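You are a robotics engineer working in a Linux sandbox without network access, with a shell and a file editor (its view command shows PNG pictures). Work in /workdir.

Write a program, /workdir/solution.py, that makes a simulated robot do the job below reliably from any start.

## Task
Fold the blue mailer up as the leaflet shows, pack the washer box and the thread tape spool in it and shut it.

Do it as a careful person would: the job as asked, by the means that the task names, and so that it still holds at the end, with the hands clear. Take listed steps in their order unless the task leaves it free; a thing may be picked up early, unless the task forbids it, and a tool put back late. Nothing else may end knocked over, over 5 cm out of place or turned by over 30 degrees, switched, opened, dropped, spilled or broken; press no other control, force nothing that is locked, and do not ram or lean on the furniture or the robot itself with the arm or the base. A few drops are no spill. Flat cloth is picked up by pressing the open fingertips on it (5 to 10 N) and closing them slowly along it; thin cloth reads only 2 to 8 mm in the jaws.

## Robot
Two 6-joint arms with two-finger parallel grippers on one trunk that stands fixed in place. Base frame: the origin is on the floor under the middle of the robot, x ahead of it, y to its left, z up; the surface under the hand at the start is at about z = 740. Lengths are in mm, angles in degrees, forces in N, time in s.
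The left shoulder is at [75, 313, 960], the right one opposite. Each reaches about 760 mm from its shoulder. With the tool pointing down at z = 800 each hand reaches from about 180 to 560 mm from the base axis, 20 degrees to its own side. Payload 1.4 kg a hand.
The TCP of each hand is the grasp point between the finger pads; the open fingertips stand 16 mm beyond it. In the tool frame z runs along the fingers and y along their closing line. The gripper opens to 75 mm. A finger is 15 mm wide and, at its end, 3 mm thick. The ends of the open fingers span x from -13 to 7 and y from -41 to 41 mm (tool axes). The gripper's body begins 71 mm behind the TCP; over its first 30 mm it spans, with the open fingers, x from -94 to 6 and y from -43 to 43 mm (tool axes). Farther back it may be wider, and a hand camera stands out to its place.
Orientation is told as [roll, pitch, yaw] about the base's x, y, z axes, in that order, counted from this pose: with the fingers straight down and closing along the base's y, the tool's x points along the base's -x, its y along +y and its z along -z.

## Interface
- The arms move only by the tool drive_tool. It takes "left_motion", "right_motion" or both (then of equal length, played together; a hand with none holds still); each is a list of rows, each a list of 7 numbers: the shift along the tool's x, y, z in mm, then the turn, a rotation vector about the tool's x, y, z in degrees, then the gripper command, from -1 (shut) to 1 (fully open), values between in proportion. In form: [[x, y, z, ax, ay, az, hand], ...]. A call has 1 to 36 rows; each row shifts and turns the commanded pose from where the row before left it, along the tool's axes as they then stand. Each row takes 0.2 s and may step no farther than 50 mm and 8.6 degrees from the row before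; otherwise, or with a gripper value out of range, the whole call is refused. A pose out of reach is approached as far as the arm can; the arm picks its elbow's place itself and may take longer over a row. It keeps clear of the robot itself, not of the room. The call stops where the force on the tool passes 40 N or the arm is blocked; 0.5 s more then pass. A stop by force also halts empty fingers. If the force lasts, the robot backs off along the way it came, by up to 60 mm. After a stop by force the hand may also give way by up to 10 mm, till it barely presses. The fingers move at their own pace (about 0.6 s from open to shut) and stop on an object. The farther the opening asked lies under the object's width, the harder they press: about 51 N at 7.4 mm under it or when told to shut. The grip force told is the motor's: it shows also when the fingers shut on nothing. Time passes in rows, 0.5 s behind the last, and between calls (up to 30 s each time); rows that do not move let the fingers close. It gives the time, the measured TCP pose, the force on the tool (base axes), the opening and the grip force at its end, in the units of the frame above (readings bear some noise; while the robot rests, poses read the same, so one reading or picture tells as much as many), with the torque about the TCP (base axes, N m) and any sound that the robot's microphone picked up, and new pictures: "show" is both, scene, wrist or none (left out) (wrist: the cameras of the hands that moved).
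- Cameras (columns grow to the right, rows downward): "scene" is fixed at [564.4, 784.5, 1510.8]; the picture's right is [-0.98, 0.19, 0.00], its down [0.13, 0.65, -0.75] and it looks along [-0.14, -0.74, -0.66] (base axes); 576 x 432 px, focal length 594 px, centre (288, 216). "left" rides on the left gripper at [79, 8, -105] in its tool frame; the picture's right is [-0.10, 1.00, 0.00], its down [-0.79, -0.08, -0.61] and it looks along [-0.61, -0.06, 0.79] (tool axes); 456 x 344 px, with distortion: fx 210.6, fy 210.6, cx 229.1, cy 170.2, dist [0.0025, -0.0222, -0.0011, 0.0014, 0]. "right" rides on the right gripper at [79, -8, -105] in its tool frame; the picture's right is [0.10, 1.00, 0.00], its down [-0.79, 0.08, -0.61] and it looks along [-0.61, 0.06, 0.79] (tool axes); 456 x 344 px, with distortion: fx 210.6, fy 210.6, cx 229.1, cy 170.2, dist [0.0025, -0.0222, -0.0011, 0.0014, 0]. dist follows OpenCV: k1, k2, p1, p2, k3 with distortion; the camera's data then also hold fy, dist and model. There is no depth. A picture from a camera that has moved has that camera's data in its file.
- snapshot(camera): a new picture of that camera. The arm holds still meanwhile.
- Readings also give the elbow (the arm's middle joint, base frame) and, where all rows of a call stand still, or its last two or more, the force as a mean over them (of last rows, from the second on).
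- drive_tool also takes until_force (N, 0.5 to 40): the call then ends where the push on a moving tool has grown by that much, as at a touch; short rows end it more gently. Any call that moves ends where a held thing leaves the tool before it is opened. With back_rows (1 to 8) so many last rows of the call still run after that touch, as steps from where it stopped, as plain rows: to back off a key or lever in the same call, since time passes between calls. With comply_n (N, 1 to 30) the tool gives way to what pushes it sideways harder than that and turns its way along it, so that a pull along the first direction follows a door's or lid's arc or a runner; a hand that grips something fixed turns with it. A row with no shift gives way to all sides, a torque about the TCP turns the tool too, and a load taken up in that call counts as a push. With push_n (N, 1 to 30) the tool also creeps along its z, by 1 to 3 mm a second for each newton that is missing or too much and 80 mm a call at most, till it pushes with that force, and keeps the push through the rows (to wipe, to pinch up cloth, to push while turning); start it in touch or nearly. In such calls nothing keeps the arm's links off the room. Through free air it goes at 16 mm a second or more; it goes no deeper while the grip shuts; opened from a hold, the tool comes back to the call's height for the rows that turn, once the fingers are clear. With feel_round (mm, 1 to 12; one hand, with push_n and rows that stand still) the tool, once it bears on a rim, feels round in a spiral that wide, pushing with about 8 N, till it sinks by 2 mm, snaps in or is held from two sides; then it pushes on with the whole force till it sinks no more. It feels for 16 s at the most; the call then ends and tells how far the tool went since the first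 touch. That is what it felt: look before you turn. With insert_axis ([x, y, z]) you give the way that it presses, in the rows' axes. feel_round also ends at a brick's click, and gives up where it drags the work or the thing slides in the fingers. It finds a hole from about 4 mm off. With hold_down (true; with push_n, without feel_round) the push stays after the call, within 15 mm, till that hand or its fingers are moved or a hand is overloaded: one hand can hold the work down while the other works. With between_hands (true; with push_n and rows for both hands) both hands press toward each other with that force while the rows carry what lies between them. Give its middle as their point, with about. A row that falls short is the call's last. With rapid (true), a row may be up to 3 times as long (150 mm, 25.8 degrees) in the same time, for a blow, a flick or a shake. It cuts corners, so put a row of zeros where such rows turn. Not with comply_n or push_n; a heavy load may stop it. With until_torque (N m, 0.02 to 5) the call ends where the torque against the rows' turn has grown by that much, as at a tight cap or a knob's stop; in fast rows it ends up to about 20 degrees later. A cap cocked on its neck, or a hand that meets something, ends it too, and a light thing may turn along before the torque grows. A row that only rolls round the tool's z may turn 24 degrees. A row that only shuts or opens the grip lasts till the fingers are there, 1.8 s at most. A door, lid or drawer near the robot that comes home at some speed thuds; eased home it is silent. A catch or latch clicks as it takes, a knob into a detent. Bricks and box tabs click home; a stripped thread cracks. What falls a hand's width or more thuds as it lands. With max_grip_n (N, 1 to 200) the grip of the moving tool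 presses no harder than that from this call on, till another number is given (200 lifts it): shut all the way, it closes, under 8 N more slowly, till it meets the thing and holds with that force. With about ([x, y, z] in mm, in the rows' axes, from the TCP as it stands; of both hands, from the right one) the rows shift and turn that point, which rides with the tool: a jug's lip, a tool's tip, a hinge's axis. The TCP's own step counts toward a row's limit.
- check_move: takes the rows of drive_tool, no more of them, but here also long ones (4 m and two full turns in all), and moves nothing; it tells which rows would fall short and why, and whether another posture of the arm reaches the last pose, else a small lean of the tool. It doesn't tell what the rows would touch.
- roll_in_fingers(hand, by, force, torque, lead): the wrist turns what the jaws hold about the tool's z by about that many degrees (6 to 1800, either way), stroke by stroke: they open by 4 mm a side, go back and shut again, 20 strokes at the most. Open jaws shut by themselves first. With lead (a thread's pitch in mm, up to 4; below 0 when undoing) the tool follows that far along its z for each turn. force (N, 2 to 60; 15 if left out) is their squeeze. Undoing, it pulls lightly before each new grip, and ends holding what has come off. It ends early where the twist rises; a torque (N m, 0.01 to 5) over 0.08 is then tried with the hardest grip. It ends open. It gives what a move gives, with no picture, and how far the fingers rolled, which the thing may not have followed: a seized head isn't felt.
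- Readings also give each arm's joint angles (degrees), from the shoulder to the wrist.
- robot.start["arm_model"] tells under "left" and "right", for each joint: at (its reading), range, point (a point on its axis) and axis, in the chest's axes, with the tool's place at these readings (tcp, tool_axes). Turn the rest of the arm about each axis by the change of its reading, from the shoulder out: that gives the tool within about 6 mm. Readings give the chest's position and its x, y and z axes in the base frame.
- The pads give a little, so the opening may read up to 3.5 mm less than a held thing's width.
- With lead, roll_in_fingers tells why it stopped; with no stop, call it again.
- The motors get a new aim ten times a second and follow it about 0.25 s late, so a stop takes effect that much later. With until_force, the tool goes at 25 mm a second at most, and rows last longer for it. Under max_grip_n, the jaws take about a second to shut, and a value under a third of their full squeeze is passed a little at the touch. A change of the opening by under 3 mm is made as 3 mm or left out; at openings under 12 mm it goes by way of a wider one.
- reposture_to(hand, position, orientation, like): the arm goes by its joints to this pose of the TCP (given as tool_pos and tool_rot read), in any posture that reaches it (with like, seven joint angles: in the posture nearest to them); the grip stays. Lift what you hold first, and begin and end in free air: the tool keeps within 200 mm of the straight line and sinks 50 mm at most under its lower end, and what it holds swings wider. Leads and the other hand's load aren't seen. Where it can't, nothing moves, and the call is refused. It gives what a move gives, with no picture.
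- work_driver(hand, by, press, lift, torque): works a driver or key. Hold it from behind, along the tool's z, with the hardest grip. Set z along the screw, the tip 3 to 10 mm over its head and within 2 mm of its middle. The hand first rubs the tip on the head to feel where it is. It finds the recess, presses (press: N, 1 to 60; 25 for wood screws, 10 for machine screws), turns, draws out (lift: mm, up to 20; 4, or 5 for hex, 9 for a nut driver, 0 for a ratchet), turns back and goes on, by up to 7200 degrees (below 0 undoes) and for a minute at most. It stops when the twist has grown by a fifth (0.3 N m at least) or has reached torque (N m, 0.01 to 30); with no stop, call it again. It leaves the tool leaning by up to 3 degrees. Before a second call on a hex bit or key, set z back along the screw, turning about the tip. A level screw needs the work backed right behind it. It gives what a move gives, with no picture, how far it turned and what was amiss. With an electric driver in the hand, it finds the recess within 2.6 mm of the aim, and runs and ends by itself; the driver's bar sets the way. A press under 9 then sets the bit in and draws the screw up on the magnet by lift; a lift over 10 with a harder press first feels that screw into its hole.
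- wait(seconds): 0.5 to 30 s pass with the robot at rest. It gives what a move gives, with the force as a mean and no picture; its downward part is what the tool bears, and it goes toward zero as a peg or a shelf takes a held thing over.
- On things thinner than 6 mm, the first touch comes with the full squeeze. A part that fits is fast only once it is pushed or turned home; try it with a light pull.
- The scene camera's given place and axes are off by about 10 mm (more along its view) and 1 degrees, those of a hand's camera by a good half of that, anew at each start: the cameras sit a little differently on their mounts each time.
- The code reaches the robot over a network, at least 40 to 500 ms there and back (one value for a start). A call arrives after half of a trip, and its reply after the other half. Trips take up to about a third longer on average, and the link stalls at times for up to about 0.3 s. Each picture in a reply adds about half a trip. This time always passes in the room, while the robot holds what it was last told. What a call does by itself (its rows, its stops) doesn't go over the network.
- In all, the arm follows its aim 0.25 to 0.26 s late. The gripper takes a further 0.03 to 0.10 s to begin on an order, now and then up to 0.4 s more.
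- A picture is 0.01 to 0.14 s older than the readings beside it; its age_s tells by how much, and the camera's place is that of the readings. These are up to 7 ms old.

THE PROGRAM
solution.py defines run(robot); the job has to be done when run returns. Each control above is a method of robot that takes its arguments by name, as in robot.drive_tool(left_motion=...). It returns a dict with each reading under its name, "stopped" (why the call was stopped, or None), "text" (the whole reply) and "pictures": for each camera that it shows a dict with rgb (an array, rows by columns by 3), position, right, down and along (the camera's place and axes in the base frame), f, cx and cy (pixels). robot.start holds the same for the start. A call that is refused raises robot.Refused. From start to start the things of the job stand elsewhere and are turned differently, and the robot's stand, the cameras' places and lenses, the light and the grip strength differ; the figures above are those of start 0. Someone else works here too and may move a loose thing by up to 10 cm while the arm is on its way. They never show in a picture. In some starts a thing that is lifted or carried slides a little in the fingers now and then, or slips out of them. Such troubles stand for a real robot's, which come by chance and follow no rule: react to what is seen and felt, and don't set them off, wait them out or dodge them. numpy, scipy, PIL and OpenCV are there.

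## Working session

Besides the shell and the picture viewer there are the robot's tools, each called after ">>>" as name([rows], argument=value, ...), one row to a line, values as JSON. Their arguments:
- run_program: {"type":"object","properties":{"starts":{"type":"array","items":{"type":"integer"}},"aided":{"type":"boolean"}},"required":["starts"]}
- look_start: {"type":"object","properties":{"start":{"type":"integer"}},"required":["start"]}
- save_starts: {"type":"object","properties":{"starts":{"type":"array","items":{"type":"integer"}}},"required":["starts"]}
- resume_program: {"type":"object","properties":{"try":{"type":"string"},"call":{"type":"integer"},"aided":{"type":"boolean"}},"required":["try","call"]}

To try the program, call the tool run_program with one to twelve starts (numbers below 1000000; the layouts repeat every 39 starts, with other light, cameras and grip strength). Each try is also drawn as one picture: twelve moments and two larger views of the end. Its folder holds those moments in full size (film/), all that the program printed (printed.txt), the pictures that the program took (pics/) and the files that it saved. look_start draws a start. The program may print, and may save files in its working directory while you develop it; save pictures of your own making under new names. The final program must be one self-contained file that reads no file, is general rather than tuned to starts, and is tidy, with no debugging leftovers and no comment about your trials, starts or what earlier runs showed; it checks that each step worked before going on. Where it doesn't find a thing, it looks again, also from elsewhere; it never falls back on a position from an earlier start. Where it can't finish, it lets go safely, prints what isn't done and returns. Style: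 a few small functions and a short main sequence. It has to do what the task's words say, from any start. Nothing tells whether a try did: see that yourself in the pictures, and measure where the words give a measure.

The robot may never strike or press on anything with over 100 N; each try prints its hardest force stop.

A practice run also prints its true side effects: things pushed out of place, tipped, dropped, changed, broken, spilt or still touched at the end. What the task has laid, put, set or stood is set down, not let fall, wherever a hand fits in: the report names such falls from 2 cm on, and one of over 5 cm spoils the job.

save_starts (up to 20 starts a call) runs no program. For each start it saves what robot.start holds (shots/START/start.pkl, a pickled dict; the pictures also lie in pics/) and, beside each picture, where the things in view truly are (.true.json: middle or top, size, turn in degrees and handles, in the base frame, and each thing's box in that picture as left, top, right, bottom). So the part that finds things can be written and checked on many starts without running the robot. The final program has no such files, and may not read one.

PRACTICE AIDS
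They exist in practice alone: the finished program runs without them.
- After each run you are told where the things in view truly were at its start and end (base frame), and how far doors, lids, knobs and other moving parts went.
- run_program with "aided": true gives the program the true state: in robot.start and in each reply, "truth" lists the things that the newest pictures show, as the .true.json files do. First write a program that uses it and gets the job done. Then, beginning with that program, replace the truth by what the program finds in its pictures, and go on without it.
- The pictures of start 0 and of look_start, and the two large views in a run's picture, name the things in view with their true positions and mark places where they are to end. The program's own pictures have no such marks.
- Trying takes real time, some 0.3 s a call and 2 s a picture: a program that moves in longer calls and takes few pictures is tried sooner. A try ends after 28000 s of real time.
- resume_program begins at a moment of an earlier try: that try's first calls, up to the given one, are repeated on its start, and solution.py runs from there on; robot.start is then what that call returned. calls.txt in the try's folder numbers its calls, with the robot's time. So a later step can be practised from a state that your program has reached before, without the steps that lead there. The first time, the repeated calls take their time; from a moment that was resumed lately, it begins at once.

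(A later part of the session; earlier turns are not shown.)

```bash
cd /workdir/src; cat model.py
```

```text
# ---------------------------------------------------------------- the mailer
# Its frame lies under the middle of the floor panel, with x to the right and y toward the lid.
# A wall is 1 (back) or -1 (front).

THICK = 3.0
WALL = {1: "back", -1: "front"}


def mirrored(points):
    return [(-x, y) for x, y in points[::-1]]


def build_panels():
    """name -> (parent, point on the crease, crease axis, outline), in the flat blank's frame."""
    across = {
        "floor": (None, 0, [(88.2, -53.9), (88.2, 53.9)]),
        "front": ("floor", -53.9, [(0.1, -100.9), (5.5, -102.4), (9.5, -106.4), (11, -111.9), (85, -111.9),
                                   (85, -53.9)]),
        "back": ("floor", 53.9, [(85, 53.9), (85, 111.9)]),
        "lid": ("back", 111.9, [(77, 111.9), (77, 216.6)]),
        "flap": ("lid", 216.6, [(73, 216.6), (73, 244), (71, 254), (65.4, 262.4), (57, 268), (47, 270)]),
    }
    ear = [(85, 57.5), (131, 57.5), (134.6, 61), (134.6, 94), (110, 108), (85, 110)]
    sides = {
        "outer": ("floor", 88.2, [(88.2, -54.5), (146.2, -54.5), (146.2, 54.5), (88.2, 54.5)]),
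        "top": ("outer", 146.2, [(146.2, -51), (153.2, -51), (153.2, 51), (146.2, 51)]),
        "inner": ("top", 153.2, [(153.2, -51), (208, -48), (208, 48), (153.2, 51)]),
        "front ear": ("front", 85, [(x, -y) for x, y in ear[::-1]]),
        "back ear": ("back", 85, ear),
        "wing": ("lid", 77, [(77, 114), (87, 117), (97, 123), (108, 133), (118, 146), (126, 160), (126, 193),
                             (77, 210)]),
    }
    panels = {name: (parent, (0, y), (np.sign(y), 0), half + mirrored(half))
              for name, (parent, y, half) in across.items()}
    for side in NAME:
        for name, (parent, x, outline) in sides.items():
            panels[named(side, name)] = (named(side, parent) if parent in sides else parent, (side * x, 0),
                                         (0, -side), outline if side > 0 else mirrored(outline))
    return panels


def named(side, part):
    return f"{NAME[side]} {part}"


def panel_at(points):
    """Which panel, counted from 1, lies at these points of the flat blank."""
    i = np.clip(np.nan_to_num(points[..., :2]) * 2 + 600, 0, 1199).round().astype(int)
    return LAYOUT[i[..., 1], i[..., 0]]


def build_rims():
    """The panels' outlines in short pieces: each piece's panel, its two ends and its outward normal."""
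    layout, pieces = np.zeros((1200, 1200), np.uint8), []
    for index, (*_, outline) in enumerate(PANELS.values()):
        corners = np.c_[outline, np.zeros(len(outline))]
        cv2.fillPoly(layout, [np.int32(corners[:, :2] * 2 + 600.5)], index + 1)
        for a, b in zip(corners, np.roll(corners, -1, 0)):
            line = np.linspace(a, b, int(norm(b - a) / 9) + 2)
            pieces += [(index, p, q, np.cross(unit(b - a), UP)) for p, q in zip(line, line[1:])]
    return layout, *map(np.array, zip(*pieces))


PANELS = build_panels()
LAYOUT, RIM_PANEL, RIM_START, RIM_END, RIM_NORMAL = build_rims()
RIM_CORNERS = np.stack([RIM_START, RIM_END, RIM_END + THICK * UP, RIM_START + THICK * UP], 1)
RIM_IS_CUT = panel_at((RIM_START + RIM_END) / 2 + RIM_NORMAL) == 0


def panel_frames(angles):
    """Where each panel's flat coordinates lie in the mailer's frame, at these crease angles."""
    frames = {None: np.eye(4)}
    for name, (parent, point, axis, _) in PANELS.items():
        frames[name] = frames[parent] @ hinge([*point, THICK / 2], [*axis, 0], angles.get(name, 0))
    return np.array([frames[name] for name in PANELS])
```

```bash
cd /workdir/src; cat vision.py
```

```text
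# ---------------------------------------------------------------- vision

def shrunk(image, factor):
    return cv2.resize(image, None, fx=1 / factor, fy=1 / factor, interpolation=cv2.INTER_AREA)


def grown(mask, by):
    disc = cv2.getStructuringElement(cv2.MORPH_ELLIPSE, (2 * by + 1, 2 * by + 1))
    return cv2.dilate(np.uint8(mask), disc) > 0


class View:
    """A hand's picture, rid of distortion."""

    def __init__(self, arm, other, picture):
        self.arm, self.gap, self.other = arm, arm.opening, copy(other)
        self.q = inverse(arm.side, camera_frame(picture) @ inv(arm.told_mount))
        self.K = np.array([[picture["f"], 0, picture["cx"]], [0, picture["fy"], picture["cy"]], [0, 0, 1]])
        self.rgb = cv2.undistort(picture["rgb"], self.K, np.array(picture["dist"]))

    @cached_property
    def known(self):
        """The pixels that neither a hand nor the dark robot covers."""
        to_camera = inv(self.pose()) @ self.other.pose()
        hands = [apply(inv(self.arm.mount), part) for part in finger_parts(self.gap) + HAND[:1]]
        hands += [apply(to_camera, part) for part in finger_parts(self.other.opening) + HAND]
        dark = (self.rgb.max(2) < 60) & (self.tint(2, 0) < self.arm.cast - .25)
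        hidden = (self.paint(hands) > 0) | (cv2.blur(np.float32(dark), (5, 5)) > .7) | ~self.rgb.any(2)
        return np.float32(~grown(hidden, 4))

    @cached_property
    def blue(self):
        return self.matte(self.tint(2, 0) > self.arm.cast - .18)

    def tint(self, a, b):
        """By what share one colour channel outweighs another."""
        rgb = cv2.GaussianBlur(np.float32(self.rgb), (0, 0), .6)
        return (rgb[..., a] - rgb[..., b]) / (rgb[..., a] + rgb[..., b] + 6)

    def matte(self, mask):
        """The mask with soft edges, where the colour is a mixture of the colours on either side."""
        def around(core):
            core = np.float32(core)[..., None]
            return cv2.GaussianBlur(rgb * core, (0, 0), 1.5) / (cv2.GaussianBlur(core, (0, 0), 1.5)[..., None] + 1e-9)
        rgb = np.float32(self.rgb)
        inner, outer = around(mask), around(~grown(mask, 1) | ~mask & ~grown(~grown(mask, 1), 2))
        share = ((rgb - outer) * (inner - outer)).sum(2) / (((inner - outer) ** 2).sum(2) + 1)
        return np.float32(np.where(grown(mask, 2) & grown(~mask, 1), np.clip(share, 0, 1), mask))

    def pose(self):
        return self.arm.pose(self.q) @ frame(turn(self.arm.errors[12:], 1)) @ self.arm.mount

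    def pixels(self, points, zoom=1):
        """Where points in the camera's frame show."""
        rays = points[..., :2] / np.maximum(points[..., 2:], 8)
        return (rays * self.K.diagonal()[:2] + self.K[:2, 2] + .5) * zoom - .5

    def canvas(self, zoom):
        return np.zeros(np.int32(np.array(self.rgb.shape[:2]) * zoom), np.uint8)

    def paint(self, solids, zoom=1):
        """The silhouette of convex sets of points in the camera's frame."""
        image = self.canvas(zoom)
        for solid in solids:
            if solid[:, 2].max() > 8:
                cv2.fillPoly(image, [cv2.convexHull(np.int32(self.pixels(solid, zoom) * 16))], 255, shift=4)
        return image

    def paint_mailer(self, frames, zoom=1):
        """Where panels, placed in the camera's frame, would show blue: on their faces, but not on cut edges."""
        own = frames[RIM_PANEL]
        corners = RIM_CORNERS @ own[:, :3, :3].transpose(0, 2, 1) + own[:, None, :3, 3]
        pixels, image = np.int32(self.pixels(corners, zoom) * 16), self.canvas(zoom)
        middles, back = corners.mean(1), inv(frames)
        for index, height in enumerate(back[:, 2, 3]):
            cv2.fillPoly(image, [pixels[RIM_PANEL == index, 3 if height > THICK / 2 else 0]], 255, shift=4)
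        cuts = np.flatnonzero(RIM_IS_CUT & (np.einsum("nij,nj,ni->n", own[:, :3, :3], RIM_NORMAL, middles) < 0))
        rays, eye = middles[cuts] @ back[:, :3, :3].transpose(0, 2, 1), back[:, None, :3, 3]
        reach, panels = (THICK / 2 - eye[..., 2]) / (rays[..., 2] + 1e-9), np.arange(len(frames))[:, None]
        hides = (reach > 0) & (reach < .99) & (panel_at(eye + reach[..., None] * rays) == panels + 1)
        cv2.fillPoly(image, pixels[cuts[~(hides & (panels != RIM_PANEL[cuts])).any(0)]], 0, shift=4)
        return image

    def point_at(self, pixel, height):
        """The point at this height over the table that shows at this pixel."""
        camera = self.pose()
        ray = camera[:3, :3] @ inv(self.K) @ [*pixel, 1]
        return camera[:3, 3] + ray * (TABLE + height - camera[2, 3]) / min(ray[2], -.01)

    def from_above(self, image, height=0):
        """An image of this view as it maps onto the table's grid."""
        points = apply(inv(self.pose()), GRID + height * UP)
        mapped = cv2.remap(np.float32(image), np.float32(self.pixels(points)), None, cv2.INTER_LINEAR)
        return mapped * (points[..., 2] > 8)


def align(scenes, spread, step, blurs):
    """The parameters, expected within spread of zero, with which painted images match seen ones best, and the
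    information that the images give on them. A scene is a seen image, where it is known, a function that paints
    it and the parameters that this takes. A step moves the painted edges by about a pixel."""
    v, prior = np.zeros(len(spread)), np.diag(np.power(spread, -2.))
    for blur in blurs:
        information, pull = np.zeros_like(prior), -prior @ v
        for seen, known, paint, used in scenes:
            def painted(change=0):
                return shrunk(paint((v + change)[used], 4 / blur), 4) * weight / 255

            def soft(image):
                return cv2.GaussianBlur(image, (0, 0), 1).ravel()
            weight = shrunk(known, blur)
            miss = soft(shrunk(seen * known, blur) - painted())
            J = np.array([soft(painted(h) - painted(-h)) / h.sum() / 2 for h in np.diag(step)[used] * blur / 2])
            weighted = J * .5 * min(blur, 3) ** 3 / (1 + (miss / .35) ** 2) ** 2
            information[np.ix_(used, used)] += weighted @ J.T
            pull[used] += weighted @ miss
        v = v + np.linalg.solve(information + prior, pull)
    return v, information


def find_mount(views):
    """Where the camera truly sits on the hand, from the open fingers, which are dark in all these views."""
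    view, light = views[0], np.float32(np.max([v.rgb.max(2) for v in views], 0))
    parts, mount = finger_parts(view.gap)[:-2], view.arm.mount
    around, within = (f(cv2.blur(light, (2, 2)), np.ones((7, 7))) for f in (cv2.dilate, cv2.erode))
    dark = np.where(around - within > 60, np.clip((around - light) / (around - within + 1), 0, 1), light < 110)
    known = grown(view.paint([apply(inv(mount), part) for part in parts[:-4]]), 22)
    known[int(len(known) * .62):] = False

    def paint(v, zoom):
        return view.paint([apply(inv(mount @ twist(v)), part) for part in parts], zoom)
    v, _ = align([(np.float32(dark), np.float32(known), paint, range(6))], [5, 5, 5, .5, .5, .5],
                 [.7, .7, 1.5, .3, .3, .8], (8, 8, 8, 4, 4, 2, 2, 1, 1, 1))
    return mount @ twist(v)


def search_mailer(views, pose, angles, creases):
    """The mailer's rough pose, the rough angles of these creases and their mismatch, by ever smaller trials."""
    scenes = [(view, inv(view.pose()), shrunk(view.blue, 2), shrunk(view.known, 2)) for view in views]

    def mismatch(pose, angles):
        frames = pose @ panel_frames(angles)
        return sum((known * (seen - view.paint_mailer(to_camera @ frames, .5) / 255) ** 2).sum()
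                   for view, to_camera, seen, known in scenes) / len(views)
    moves = np.vstack([np.zeros(3), np.eye(3), -np.eye(3)])
    for step in [40] * 5 + [20] * 5 + [10] * 4:
        poses = [pose @ twist(step * np.array([x, y, 0, 0, 0, yaw / 3])) for x, y, yaw in moves]
        pose = min(poses, key=lambda each: mismatch(each, angles) + 30 * (each is not poses[0]))
        for crease in creases:
            tries = [{**angles, crease: np.clip(angles[crease] + d * step, 0, 135)} for d in (0, -2, -1, 1, 2)]
            angles = min(tries, key=lambda each: mismatch(pose, each) + 30 * (each is not tries[0]))
    return pose, angles, mismatch(pose, angles)


def agreement(view, painted, seen):
    """The share of the painted and the nearby seen pixels that coincide."""
    painted = painted > 127
    return (view.known * seen * painted).sum() / ((view.known * np.maximum(seen, painted) * grown(painted, 10)).sum() + 20)


def fit_mailer(views, pose, angles, doubts):
    """The mailer's pose on the table and its crease angles, of which those in doubts may be off by so much."""
    n = 3 + len(doubts)

    def state(v):
        return pose @ twist([*v[:2], 0, 0, 0, v[2]]), {**angles, **{c: angles[c] + d for c, d in zip(doubts, v[3:])}}

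    def scene(index, view):
        def paint(v, zoom):
            placed, bent = state(v)
            return view.paint_mailer(twist(v[n:]) @ to_camera @ placed @ panel_frames(bent), zoom)
        to_camera = inv(view.pose())
        return view.blue, view.known, paint, np.r_[:n, n + 6 * index:n + 6 * index + 6]
    v, _ = align([scene(*each) for each in enumerate(views)],
                 [30, 30, 12, *doubts.values()] + [1, 1, 1, .25, .25, .25] * len(views),
                 [1.5, 1.5, .7] + [2] * len(doubts) + [1.5, 1.5, 3, .3, .3, .7] * len(views), (8, 8, 8, 4, 4, 2, 2, 1))
    return state(v)


def sight(view, pose):
    """The view, the flat blank's frame as the camera sees it, and the weight of that."""
    seen, frames = inv(view.pose()) @ pose, panel_frames({})
    scene = view.blue, view.known, lambda v, zoom: view.paint_mailer(seen @ twist(v) @ frames, zoom), range(6)
    v, information = align([scene], [20, 20, 10, 2.5, 2.5, 4], [1.2, 1.2, 1.5, .6, .6, .5], (8, 8, 8, 8, 4, 4, 2, 2, 1, 1))
    doubt = 1.5 * inv(information + 1e-4 * np.eye(6)) + np.diag([1, 1, 1, .2, .2, .2]) ** 2
    return view, seen @ twist(v), np.linalg.cholesky(inv(doubt)).T


ERROR_SPREAD = np.array([.4, 1, 1, 2, .8, 2.5, 3, 3, 3, .3, .7, .2, .3, .3, .3])      # joints, stand, camera's turn


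def calibrate(arms, groups, poses):
    """Sets the arms' errors so that the sights of each group agree on where the blank lay, and gives these poses."""
    def misses(v):
        arms[1].errors, arms[-1].errors = v[:15], v[15:30]
        offs = [(inv(view.pose() @ seen) @ flat(*lay), weight)
                for group, lay in zip(groups, v[30:].reshape(-1, 3)) for view, seen, weight in group]
        return np.ravel([weight @ np.r_[off[:3, 3], rotvec(off[:3, :3])] for off, weight in offs])
    v = np.concatenate([arms[1].errors, arms[-1].errors, *map(place, poses)])
    prior, miss = np.diag([*ERROR_SPREAD ** -2] * 2 + [1e-6] * (len(v) - 30)), misses(v)
    J = np.array([misses(v + h) - miss for h in np.eye(len(v)) / 10]) * 10
    for usual in (3000, 300, 100, 30, 20, 20, 20):
        weighted = J / np.repeat(1 + ((miss.reshape(-1, 6) ** 2).sum(1) / usual) ** 2, 6)
        v = v - np.linalg.solve(weighted @ J.T + prior, weighted @ miss + prior @ v)
        miss = misses(v)
    return [flat(*lay) for lay in v[30:].reshape(-1, 3)]


# ---------------------------------------------------------------- the table, as a grid of cells

CELL = 4
GRID = np.dstack([*np.mgrid[60:860:CELL, -640:760:CELL], np.full((200, 350), TABLE)])


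def mosaic(views, images, height=0):
    """The mean of these views' images on the table's grid, and where any of them knows the table."""
    weights = [v.from_above(v.known, height) / norm(GRID - v.pose()[:3, 3], axis=2) ** 4 for v in views]
    total = sum(weights)
    return sum(w * v.from_above(i, height) for w, v, i in zip(weights, views, images)) / (total + 1e-20), total > 0


def footprint(pose):
    """The cells that the flat blank covers at this pose."""
    return panel_at(apply(inv(pose), GRID)) > 0


def find_blank(views):
    """The rough pose of the flat blank, by its outline in the views' blue, or None."""
    blue, known = mosaic(views, [v.blue for v in views])
    around = np.dstack([*np.mgrid[-280:281:CELL, -280:281:CELL], np.zeros((141, 141))])
    best = (0, None)
    for yaw in range(-180, 180, 4):
        shape = np.float32(panel_at(around @ turn(UP, yaw)) > 0)
        score = cv2.filter2D(np.float32((2 * blue - 1) * known), -1, shape / shape.sum(), borderType=0)
        best = max(best, (score.max(), flat(*GRID.reshape(-1, 3)[score.argmax(), :2], yaw)), key=lambda b: b[0])
    return best[1] if best[0] > .35 else None


def wood(view, ring):
    """How much each pixel looks like the table's top in this ring of cells, which is yellower than the floor."""
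    _, green, blue = cv2.split(cv2.blur(np.float32(view.rgb), (3, 3)))
    yellow, tint = green - blue, view.tint(1, 2)
    seen = ring & (view.from_above(view.known) > .9) & (view.from_above(yellow) > 15)
    if seen.sum() < 400:
        return None
    level, hue = (np.percentile(view.from_above(image)[seen], 65) for image in (yellow, tint))
    return np.clip(yellow / level * 2.5 - 1.1, 0, 1) * (tint < hue + .08)


class Table:
    """The table's near edge, and how far each cell lies from any edge or large thing."""

    def __init__(self, views, blank):
        under = grown(footprint(blank), 3)
        tops = {view: top for view in views if (top := wood(view, grown(under, 25) & ~under)) is not None}
        free = under | (mosaic(tops, tops.values())[0] > .4)
        self.room = CELL * cv2.distanceTransform(np.uint8(~grown(~grown(~grown(~free, 2), 13), 11)), cv2.DIST_L2, 5)
        for _ in range(2):
            top, known = mosaic(tops, tops.values())
            used = known & ~under & (norm(GRID - blank[:3, 3], axis=2) < 520)
            self.inward, self.edge = max(self.edges(GRID[used], top[used]), key=lambda edge: edge[0])[1:]
            tops = {view: top for view, top in tops.items() if self.depth(view.pose()[:3, 3]) > 0} or tops

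    @staticmethod
    def edges(points, top):
        """For each direction, the sharpest step from no table to table along it."""
        for heading in range(-80, 81):
            inward = np.array([cos(heading), sin(heading), 0])
            bins = np.int32(np.clip(points @ inward / CELL, 0, 150))
            sums, counts = (np.convolve(np.bincount(bins, w, 151), np.ones(5), "valid") for w in (top, None))
            steps = (sums[5:] / (counts[5:] + 60) + (counts[:-5] - sums[:-5]) / (counts[:-5] + 60))[10:120]
            yield steps.max(), inward, (steps.argmax() + 15) * CELL

    def depth(self, points):
        """How far points lie within the near edge."""
        return np.asarray(points) @ self.inward - self.edge

    def room_at(self, points):
        cells = np.round((np.asarray(points)[..., :2] - GRID[0, 0, :2]) / CELL)
        return self.room[tuple(np.int32(np.clip(cells, 0, np.array(self.room.shape) - 1)).T)]


# ---------------------------------------------------------------- the goods

class Good:
    """A thing to pack: its outline and height, the width at which it is gripped and its place in the box."""

    def __init__(self, name, outline, height, width, slot, shows):
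        self.name, self.height, self.width, self.slot, self.shows = name, height, width, slot, shows
        self.solid, self.round = np.array([(x, y, z) for x, y in outline for z in (0, height)]), len(outline) > 4


GOODS = (Good("thread tape spool", [(26 * cos(a), 26 * sin(a)) for a in range(0, 360, 15)], 16, 52, 31,
              lambda view: (view.blue > .5) & (view.tint(2, 1) > .08)),
         Good("washer box", list(product((-32.5, 32.5), (-22.5, 22.5))), 18, 45, -31,
              lambda view: (view.tint(1, 0) > .08) & (view.tint(1, 2) > 0)))


def fit_good(view, good, point, unknown):
    """How well the good's outline fits what stands out from the wood near this point, and its pose then."""
    def paint(pose, zoom=1):
        return view.paint([apply(inv(view.pose()) @ pose, good.solid)], zoom)
    poses = [flat(*point[:2], yaw) for yaw in range(0, 180, 180 if good.round else 15)]
    near, warmth = grown(paint(poses[0]), 25) & ~unknown, view.tint(0, 2)
    seen = view.matte((warmth < np.percentile(warmth[near], 75) / 2) & ~unknown)
    pose = max(poses, key=lambda each: agreement(view, paint(each), seen))
    scene = seen, view.known * ~unknown, lambda v, zoom: paint(pose @ twist([*v[:3], 0, 0, v[3]]), zoom), range(4)
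    v, _ = align([scene], [15, 15, 2, .1 if good.round else 15], [1.5, 1.5, 1.5, 3], (4, 4, 4, 2, 2, 2, 1, 1))
    pose = pose @ twist([*v[:3], 0, 0, v[3]])
    return agreement(view, paint(pose), seen), pose


def find_good(views, good, table, frames):
    """The good's pose on the table, beside the mailer whose panels lie at these frames, or None."""
    blobs = []
    for view in views:
        mailer = grown(view.paint_mailer(inv(view.pose()) @ frames), 5)
        _, _, stats, middles = cv2.connectedComponentsWithStats(np.uint8(grown(good.shows(view) * view.known * ~mailer, 2)))
        for area, middle in zip(stats[1:, 4], middles[1:]):
            point = view.point_at(middle, good.height - 4)
            if 500 < area * (norm(point - view.pose()[:3, 3]) / view.K[0, 0]) ** 2 < 9000 and table.room_at(point) > 8:
                blobs.append((area, view, point, mailer))
    for _, view, point, mailer in sorted(blobs, key=lambda blob: -blob[0])[:8]:
        fit, pose = fit_good(view, good, point, mailer)
        if fit > .72:
            return flat(*place(pose))
    return None
```

```bash
cd /workdir/src; cat cell.py; cat dev.py; cat x1.py; cat mk.sh lg.sh lt.sh
```

```text
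# ---------------------------------------------------------------- the robot at work

class Trouble(Exception):
    """A step has gone wrong."""


def check(condition, otherwise):
    if not condition:
        raise Trouble(otherwise)


def sided(box, side):
    """The mailer's frame, mirrored so that x points to this side."""
    return box @ np.diag([side, 1, 1, 1])


def home(box, side):
    """Where a hand waits beside the mailer, and sees all of it."""
    return aim(sided(box, side), [190, -50, 150], [.62, -.2, .75], [0, -1, 0], 75, pace=40)


class Cell:
    """The robot, and what it knows of the table and the things on it."""

    def __init__(self, robot):
        self.robot, self.arms = robot, {side: Arm(side, robot.start) for side in NAME}
        self.angles, self.goods, self.sights, self.lays, self.clicks = dict.fromkeys(PANELS, 0), {}, [], [], 0
        self.box = self.table = self.bench = self.edge_pose = self.holder = self.grip = self.held = None

    def take_in(self, reply):
        self.clicks += str(reply.get("heard")).count("click")
        for arm in self.arms.values():
            arm.read(reply)
        if self.holder:
            self.box = flat(*place(self.arms[self.holder].pose() @ self.grip))

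    def play(self, legs, options):
        """Drives the arms along legs, each an aim for either or both, and gives those that a stop has left over."""
        rows, owners, held = {side: [] for side in legs[0]}, [], {side: arm.aim for side, arm in self.arms.items()}
        for index, leg in enumerate(legs):
            owners += [index] * max(self.arms[side].count(each) for side, each in leg.items())
            for side, each in leg.items():
                rows[side] += self.arms[side].rows(each, owners.count(index))
        for first in range(0, len(owners), 36):
            motions = {NAME[side] + "_motion": each[first:first + 36] for side, each in rows.items()}
            reply = self.robot.drive_tool(**motions, **options)
            self.take_in(reply)
            stop = reply["stopped"] and reply["text"]
            if stop or any("out of reach" in key for key in reply):
                row = re.search(r"stopped in row (\d+)", stop or "")
                legs = legs[owners[min(first + (int(row[1]) - 1 if row else 36), len(owners) - 1)]:]
                for side, arm in self.arms.items():
                    arm.restart(legs[0].get(side, held[side]).gap)
                check(not stop or "left the tool" in stop, reply["stopped"])
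                return [{**held, **leg} for leg in legs]
        return []

    def move(self, ways, **options):
        """Takes the hands through their lists of aims, in step with each other."""
        count = max(map(len, ways.values()))
        legs = [{side: way[min(i, len(way) - 1)] for side, way in ways.items()} for i in range(count)]
        for _ in range(3):
            legs, options = self.play(legs, options), {}
            if not legs:
                return
        check(all(norm(self.arms[side].pose()[:3, 3] - each.pose[:3, 3]) < 25 for side, each in legs[-1].items()),
              "a hand can't get to its place")

    def go(self, side, *aims, **options):
        self.move({side: aims}, **options)

    def rest(self, ways):
        """Takes the hands along these ways to their waiting places."""
        self.move({side: [*way, home(self.bench, side)] for side, way in ways.items()})
        for side in ways:
            self.arms[side].restart(75, self.arms[side].lead)

    def wait(self, seconds):
        self.take_in(self.robot.wait(seconds=seconds))

    def hold(self, side):
        """From now on the mailer goes with this hand, or with none."""
        self.holder = side
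        if side:
            self.grip, self.held = inv(self.arms[side].pose()) @ self.box, self.arms[side].aim

    def work(self, *aims):
        """Moves the free hand while the holding one bears up against its push."""
        def braced(each):
            point, level = each.pose[:3, 3], each.load[:3] * [1, 1, 0]
            lever = self.box[:3, 1] * (apply(inv(self.box), point)[1] - 54)
            torque = np.cross(point - self.held.pose[:3, 3], level) + np.cross(lever, each.load[:3] - level)
            return Aim(self.held.pose, self.held.gap, self.held.load - np.r_[level, torque], each.pace)
        self.move({-self.holder: aims, self.holder: [braced(each) for each in aims]})

    def view(self, side):
        return View(self.arms[side], self.arms[-side], self.robot.snapshot(camera=NAME[side])["pictures"][NAME[side]])

    def tour(self, F, stations):
        """Both hands' views from these stations, each a point and the directions of wrist and camera."""
        views = []
        for station in stations:
            self.move({side: [aim(F @ np.diag([side, 1, 1, 1]), *station, 75, pace=45)] for side in NAME})
            views += [self.view(side) for side in NAME]
        return views

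    def see_blank(self, views):
        """Finds the flat blank in these views, and learns the arms' errors from all that has been seen of it."""
        pose = search_mailer(views, self.box, {}, ())[0]
        self.sights.append([sight(view, pose) for view in views])
        self.lays = calibrate(self.arms, self.sights, self.lays + [pose])
        self.box, self.table = self.lays[-1], Table([view for view, *_ in self.sights[0]], self.lays[0])

    def look(self, *guesses):
        """Finds the mailer and its angles with the free hands' cameras, given likely angles of the worked creases."""
        views, worked = [self.view(side) for side in NAME if side != self.holder], guesses[0] if guesses else {}
        found = [search_mailer(views, self.box, {**self.angles, **guess}, worked) for guess in guesses or [{}]]
        pose, angles, _ = min(found, key=lambda each: each[2])
        doubts = {crease: 15 if crease in worked else 3 for crease in PANELS if crease != "floor"}
        self.box, self.angles = fit_mailer(views, pose, angles, doubts)
        self.hold(self.holder)
        return views


# ================================================================ dev harness
import pickle, os, io, glob, time, sys, traceback
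np.set_printoptions(precision=1, suppress=True, linewidth=220)
G_ = globals()
class Pk(pickle.Pickler):
    def persistent_id(s, o):
        if isinstance(o, type) and G_.get(o.__name__) is o and o.__name__ in ('Cell', 'Arm', 'Aim', 'View', 'Table'): return o.__name__
        if isinstance(o, Good): return 'good%d' % GOODS.index(o)
        if isinstance(o, Spy): return 'robot'
class Upk(pickle.Unpickler):
    def persistent_load(s, k): return GOODS[int(k[4:])] if k.startswith('good') else None if k == 'robot' else G_[k]
def dump(o, f):
    with open(f, 'wb') as h: Pk(h).dump(o)
def load(f): return Upk(open(f, 'rb')).load()
def _vs(s):
    d = {k: v for k, v in s.__dict__.items() if k not in ('known', 'blue', 'rgb')}
    if '_png' not in d: d['_png'] = s._png = cv2.imencode('.png', s.rgb)[1].tobytes()
    return d
def _vl(s, d): s.__dict__.update(d); s.rgb = cv2.imdecode(np.frombuffer(d['_png'], np.uint8), 1)
View.__getstate__, View.__setstate__ = _vs, _vl
def log(*a):
    with open('log.txt', 'a') as f: print(*a, file=f)
def tname(n):
    n = n.replace('blue mailer ', '').replace('wall top', 'top').replace(' wall', '').replace('lid wing', 'wing')
    return 'flap' if 'flap' in n else n
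def sh(n): return n.replace('right ', 'R').replace('left ', 'L').replace('front ear', 'fe').replace('back ear', 'be').replace('outer', 'o').replace('inner', 'i').replace('top', 't').replace('wing', 'w')
class Spy:
    def __init__(s, r, n=0, true=None): s.r, s.start, s.n, s.last, s.lastn, s.true, s.fresh = r, r.start, n, r.start, n, true or {}, set(); s.note(r.start)
    def note(s, rep):
        for t in rep.get('truth') or []: s.true[tname(t['name'])] = t; s.fresh.add(tname(t['name']))
    def __getattr__(s, k):
        if k == 'Refused': return s.r.Refused
        def f(**kw):
            rep = getattr(s.r, k)(**kw); s.n += 1; s.note(rep)
            if 'left_tool_pos' in rep: s.last, s.lastn = rep, s.n
            for l in rep['text'].split('\n'):
                if l and not l.startswith(('time_s', 'left_', 'right_', 'chest', 'left joints', 'right joints')) and k != 'snapshot': log('    TEXT', s.n, l[:170])
            return rep
        return f
def truth_line(c):
    T = c.robot.true
    if 'blue mailer' not in T: return ''
    m = T['blue mailer']
    return 'true %s %s t%s ' % (m['centre'], m['yaw'], m['tilt']) + ' '.join('%s=%.0f%s' % (sh(k), T[k]['now'], '' if k in c.robot.fresh else '?') for k in PANELS if k in T and abs(T[k].get('now', 0)) > 3)
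def wrap(cls, name, after=None, before=None):
    f = getattr(cls, name)
    def g(s, *a, **k):
        b = before(s, *a, **k) if before else None
        try: return f(s, *a, **k)
        finally:
            if after: after(s, b, *a, **k)
    setattr(cls, name, g)
def caller():
    f = sys._getframe(2)
    while f.f_code.co_name in ('g', 'go', 'rest', 'move', 'caller', 'moved', 'tour', 'brace'): f = f.f_back
    return '%s:%d' % (f.f_code.co_name, f.f_lineno)
def moved(c, b, ways, **k):
    M = c.box if c.box is not None else np.eye(4); out = []
    for side in ways:
        a = c.arms[side]; T, W = inv(M) @ a.pose(), inv(M) @ a.aim.pose
        out.append('%s p%s e%s o%.1f' % (a.name[0], T[:3, 3].round(), (T - W)[:3, 3], a.opening))
    log('  #%d %s t%.0f' % (c.robot.n, caller(), c.robot.last['time_s']), ' | '.join(out))
    if caller().split(':')[0] in PEEK or caller() in PEEK:
        c.robot.fresh = set()
        for side in ways: c.view(side)
        log('       ', truth_line(c))
def viewed(f):
    def g(c, side):
        v = f(c, side); dump(v, 'v%03d.pkl' % c.robot.n); return v
    return g
def before_look(c, *a, **k):
    if not (a and isinstance(a[0], list)): c.robot.fresh = set()
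    return dict(box=c.box, angles=dict(c.angles), n=c.robot.n, holder=c.holder, t=time.process_time())
def looked(c, b, *a, **k):
    log('  LOOK %d %s cpu %.1f est %s' % (c.robot.n, caller(), time.process_time() - b['t'], place(c.box)), ' '.join('%s=%.0f' % (sh(k), v) for k, v in c.angles.items() if abs(v) > 3))
    log('       ', truth_line(c))
    if not (a and isinstance(a[0], list)): dump(dict(b, end=c.robot.n, args=a, true=c.robot.true, fresh=c.robot.fresh, box2=c.box, angles2=c.angles), 'look%03d.pkl' % c.robot.n)
    else: log('        edge %.0f %.0f' % (np.degrees(np.arctan2(*c.table.inward[1::-1])), c.table.edge), 'goal', None if c.edge_pose is None else place(c.edge_pose), 'errors', c.arms[-1].errors, c.arms[1].errors)
PEEK = ()
Cell.view = viewed(Cell.view)
wrap(Cell, 'move', moved); wrap(Cell, 'look', looked, before_look); wrap(Cell, 'see_blank', looked, before_look)
def sig(r): return np.r_[r['time_s'] / 3, r['left_tool_pos'], r['right_tool_pos'], r['left_tool_rot'], r['right_tool_rot']]
def dev_run(robot, steps, upto=None):
    first = None
    if robot.start['time_s'] > 1:
        fs = sorted(glob.glob('/workdir/runs/*/sig_*.npy'))[::-1]; f = min(fs, key=lambda f: norm(np.load(f) - sig(robot.start)).round(0))
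        d = load(f.replace('sig_', 'st_').replace('.npy', '.pkl')); cell = d['cell']; cell.robot = Spy(robot, d['n'], d['true']); first = d['name']
        log('resumed', f, norm(np.load(f) - sig(robot.start)))
    else: cell = Cell(Spy(robot))
    for name, step, *args in steps:
        if first and name != first: continue
        first = None; r = cell.robot
        if r.lastn:
            key = '%03d_%s' % (r.lastn, name.replace(' ', '-')); dump(dict(cell=cell, n=r.lastn, name=name, true=r.true), 'st_%s.pkl' % key); np.save('sig_%s.npy' % key, sig(r.last))
        if name == upto: break
        log('== %s (call %d)' % (name, r.lastn))
        try: DO(cell, step, *args)
        except Exception as e:
            log('FAILED', name, traceback.format_exc(limit=-3) if not isinstance(e, Trouble) else e); print('FAILED', name, e)
            r.fresh = set(); [cell.view(s) for s in NAME]; log('       ', truth_line(cell)); break
    log('end', cell.robot.last['time_s'], 'cpu %.0f' % time.process_time())
def DO(cell, step, *args):
    def logged(cell, *a):
        try: step(cell, *a)
        except Exception as e: log('TROUBLE', step.__name__, e); print('TROUBLE', step.__name__, e); raise
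    m = attempt(cell, logged, *args)
    if m: raise m
SPLIT = ()
def splitting(f):
    def g(c, ways, **k):
        who = caller()
        if who.split(':')[0] not in SPLIT and who not in SPLIT: return f(c, ways, **k)
        for i in range(max(map(len, ways.values()))):
            f(c, {s: [w[min(i, len(w) - 1)]] for s, w in ways.items()}, **k); k = {}
            c.robot.fresh = set(); ims = [c.robot.snapshot(camera='scene')['pictures']['scene']['rgb']] + [c.robot.snapshot(camera=NAME[s])['pictures'][NAME[s]]['rgb'] for s in (-1, 1)]
            cv2.imwrite('s%03d.png' % (c.robot.n - 3), np.hstack([cv2.resize(i, (576, 432)) for i in ims])[..., ::-1]); log('       ', truth_line(c))
    return g
Cell.move = splitting(Cell.move)
STEPS=(("survey",survey),("clearS",clear_way,GOODS[0]),("clearW",clear_way,GOODS[1]),("slide",slide_to_edge),("measure",measure_arms),("slide2",slide_to_edge),("swing",swing_floor),("front",crease_front),("back",crease_back),
 ("earRF",fold_ear,1,-1),("earRB",fold_ear,1,1),("earLF",fold_ear,-1,-1),("earLB",fold_ear,-1,1),("sideL",fold_side,-1),("sideR",fold_side,1),("packS",pack,GOODS[0]),("packW",pack,GOODS[1]),
 ("wingR",fold_first_wing),("flap",fold_flap),("wingL",fold_second_wing),("shut",shut),("end",None))
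PEEK=('put','pinch_side','hold_upright')
def run(robot): dev_run(robot,STEPS,'end')
#!/bin/bash
# mk.sh [experiment.py]: builds solution.py (with the dev harness if an experiment is given)
cd /workdir/src
cat core.py model.py vision.py cell.py steps.py ${1:+dev.py} $1 > ../solution.py
python3 -c "exec(open('../solution.py').read())"
#!/bin/bash
# lg.sh run start from [to]
sed -n "/== $3/,/== ${4:-zzz}/p" /workdir/runs/$(printf %03d $((10#$1)))_start$2/log.txt | grep -v '^        edge' | sed -E 's/ +/ /g; s/\[ /[/g; s/\.0\b//g; s/\. / /g; s/\.\]/]/g' | cut -c1-${W:-170}
#!/bin/bash
# like lg.sh, for the lid steps: hides the side creases
W=230 /workdir/src/lg.sh "$@" | sed -E 's/ [RL](o|t|i|fe|be)=[-0-9?]*//g; s/([0-9]\.[0-9])[0-9]+/\1/g'
```

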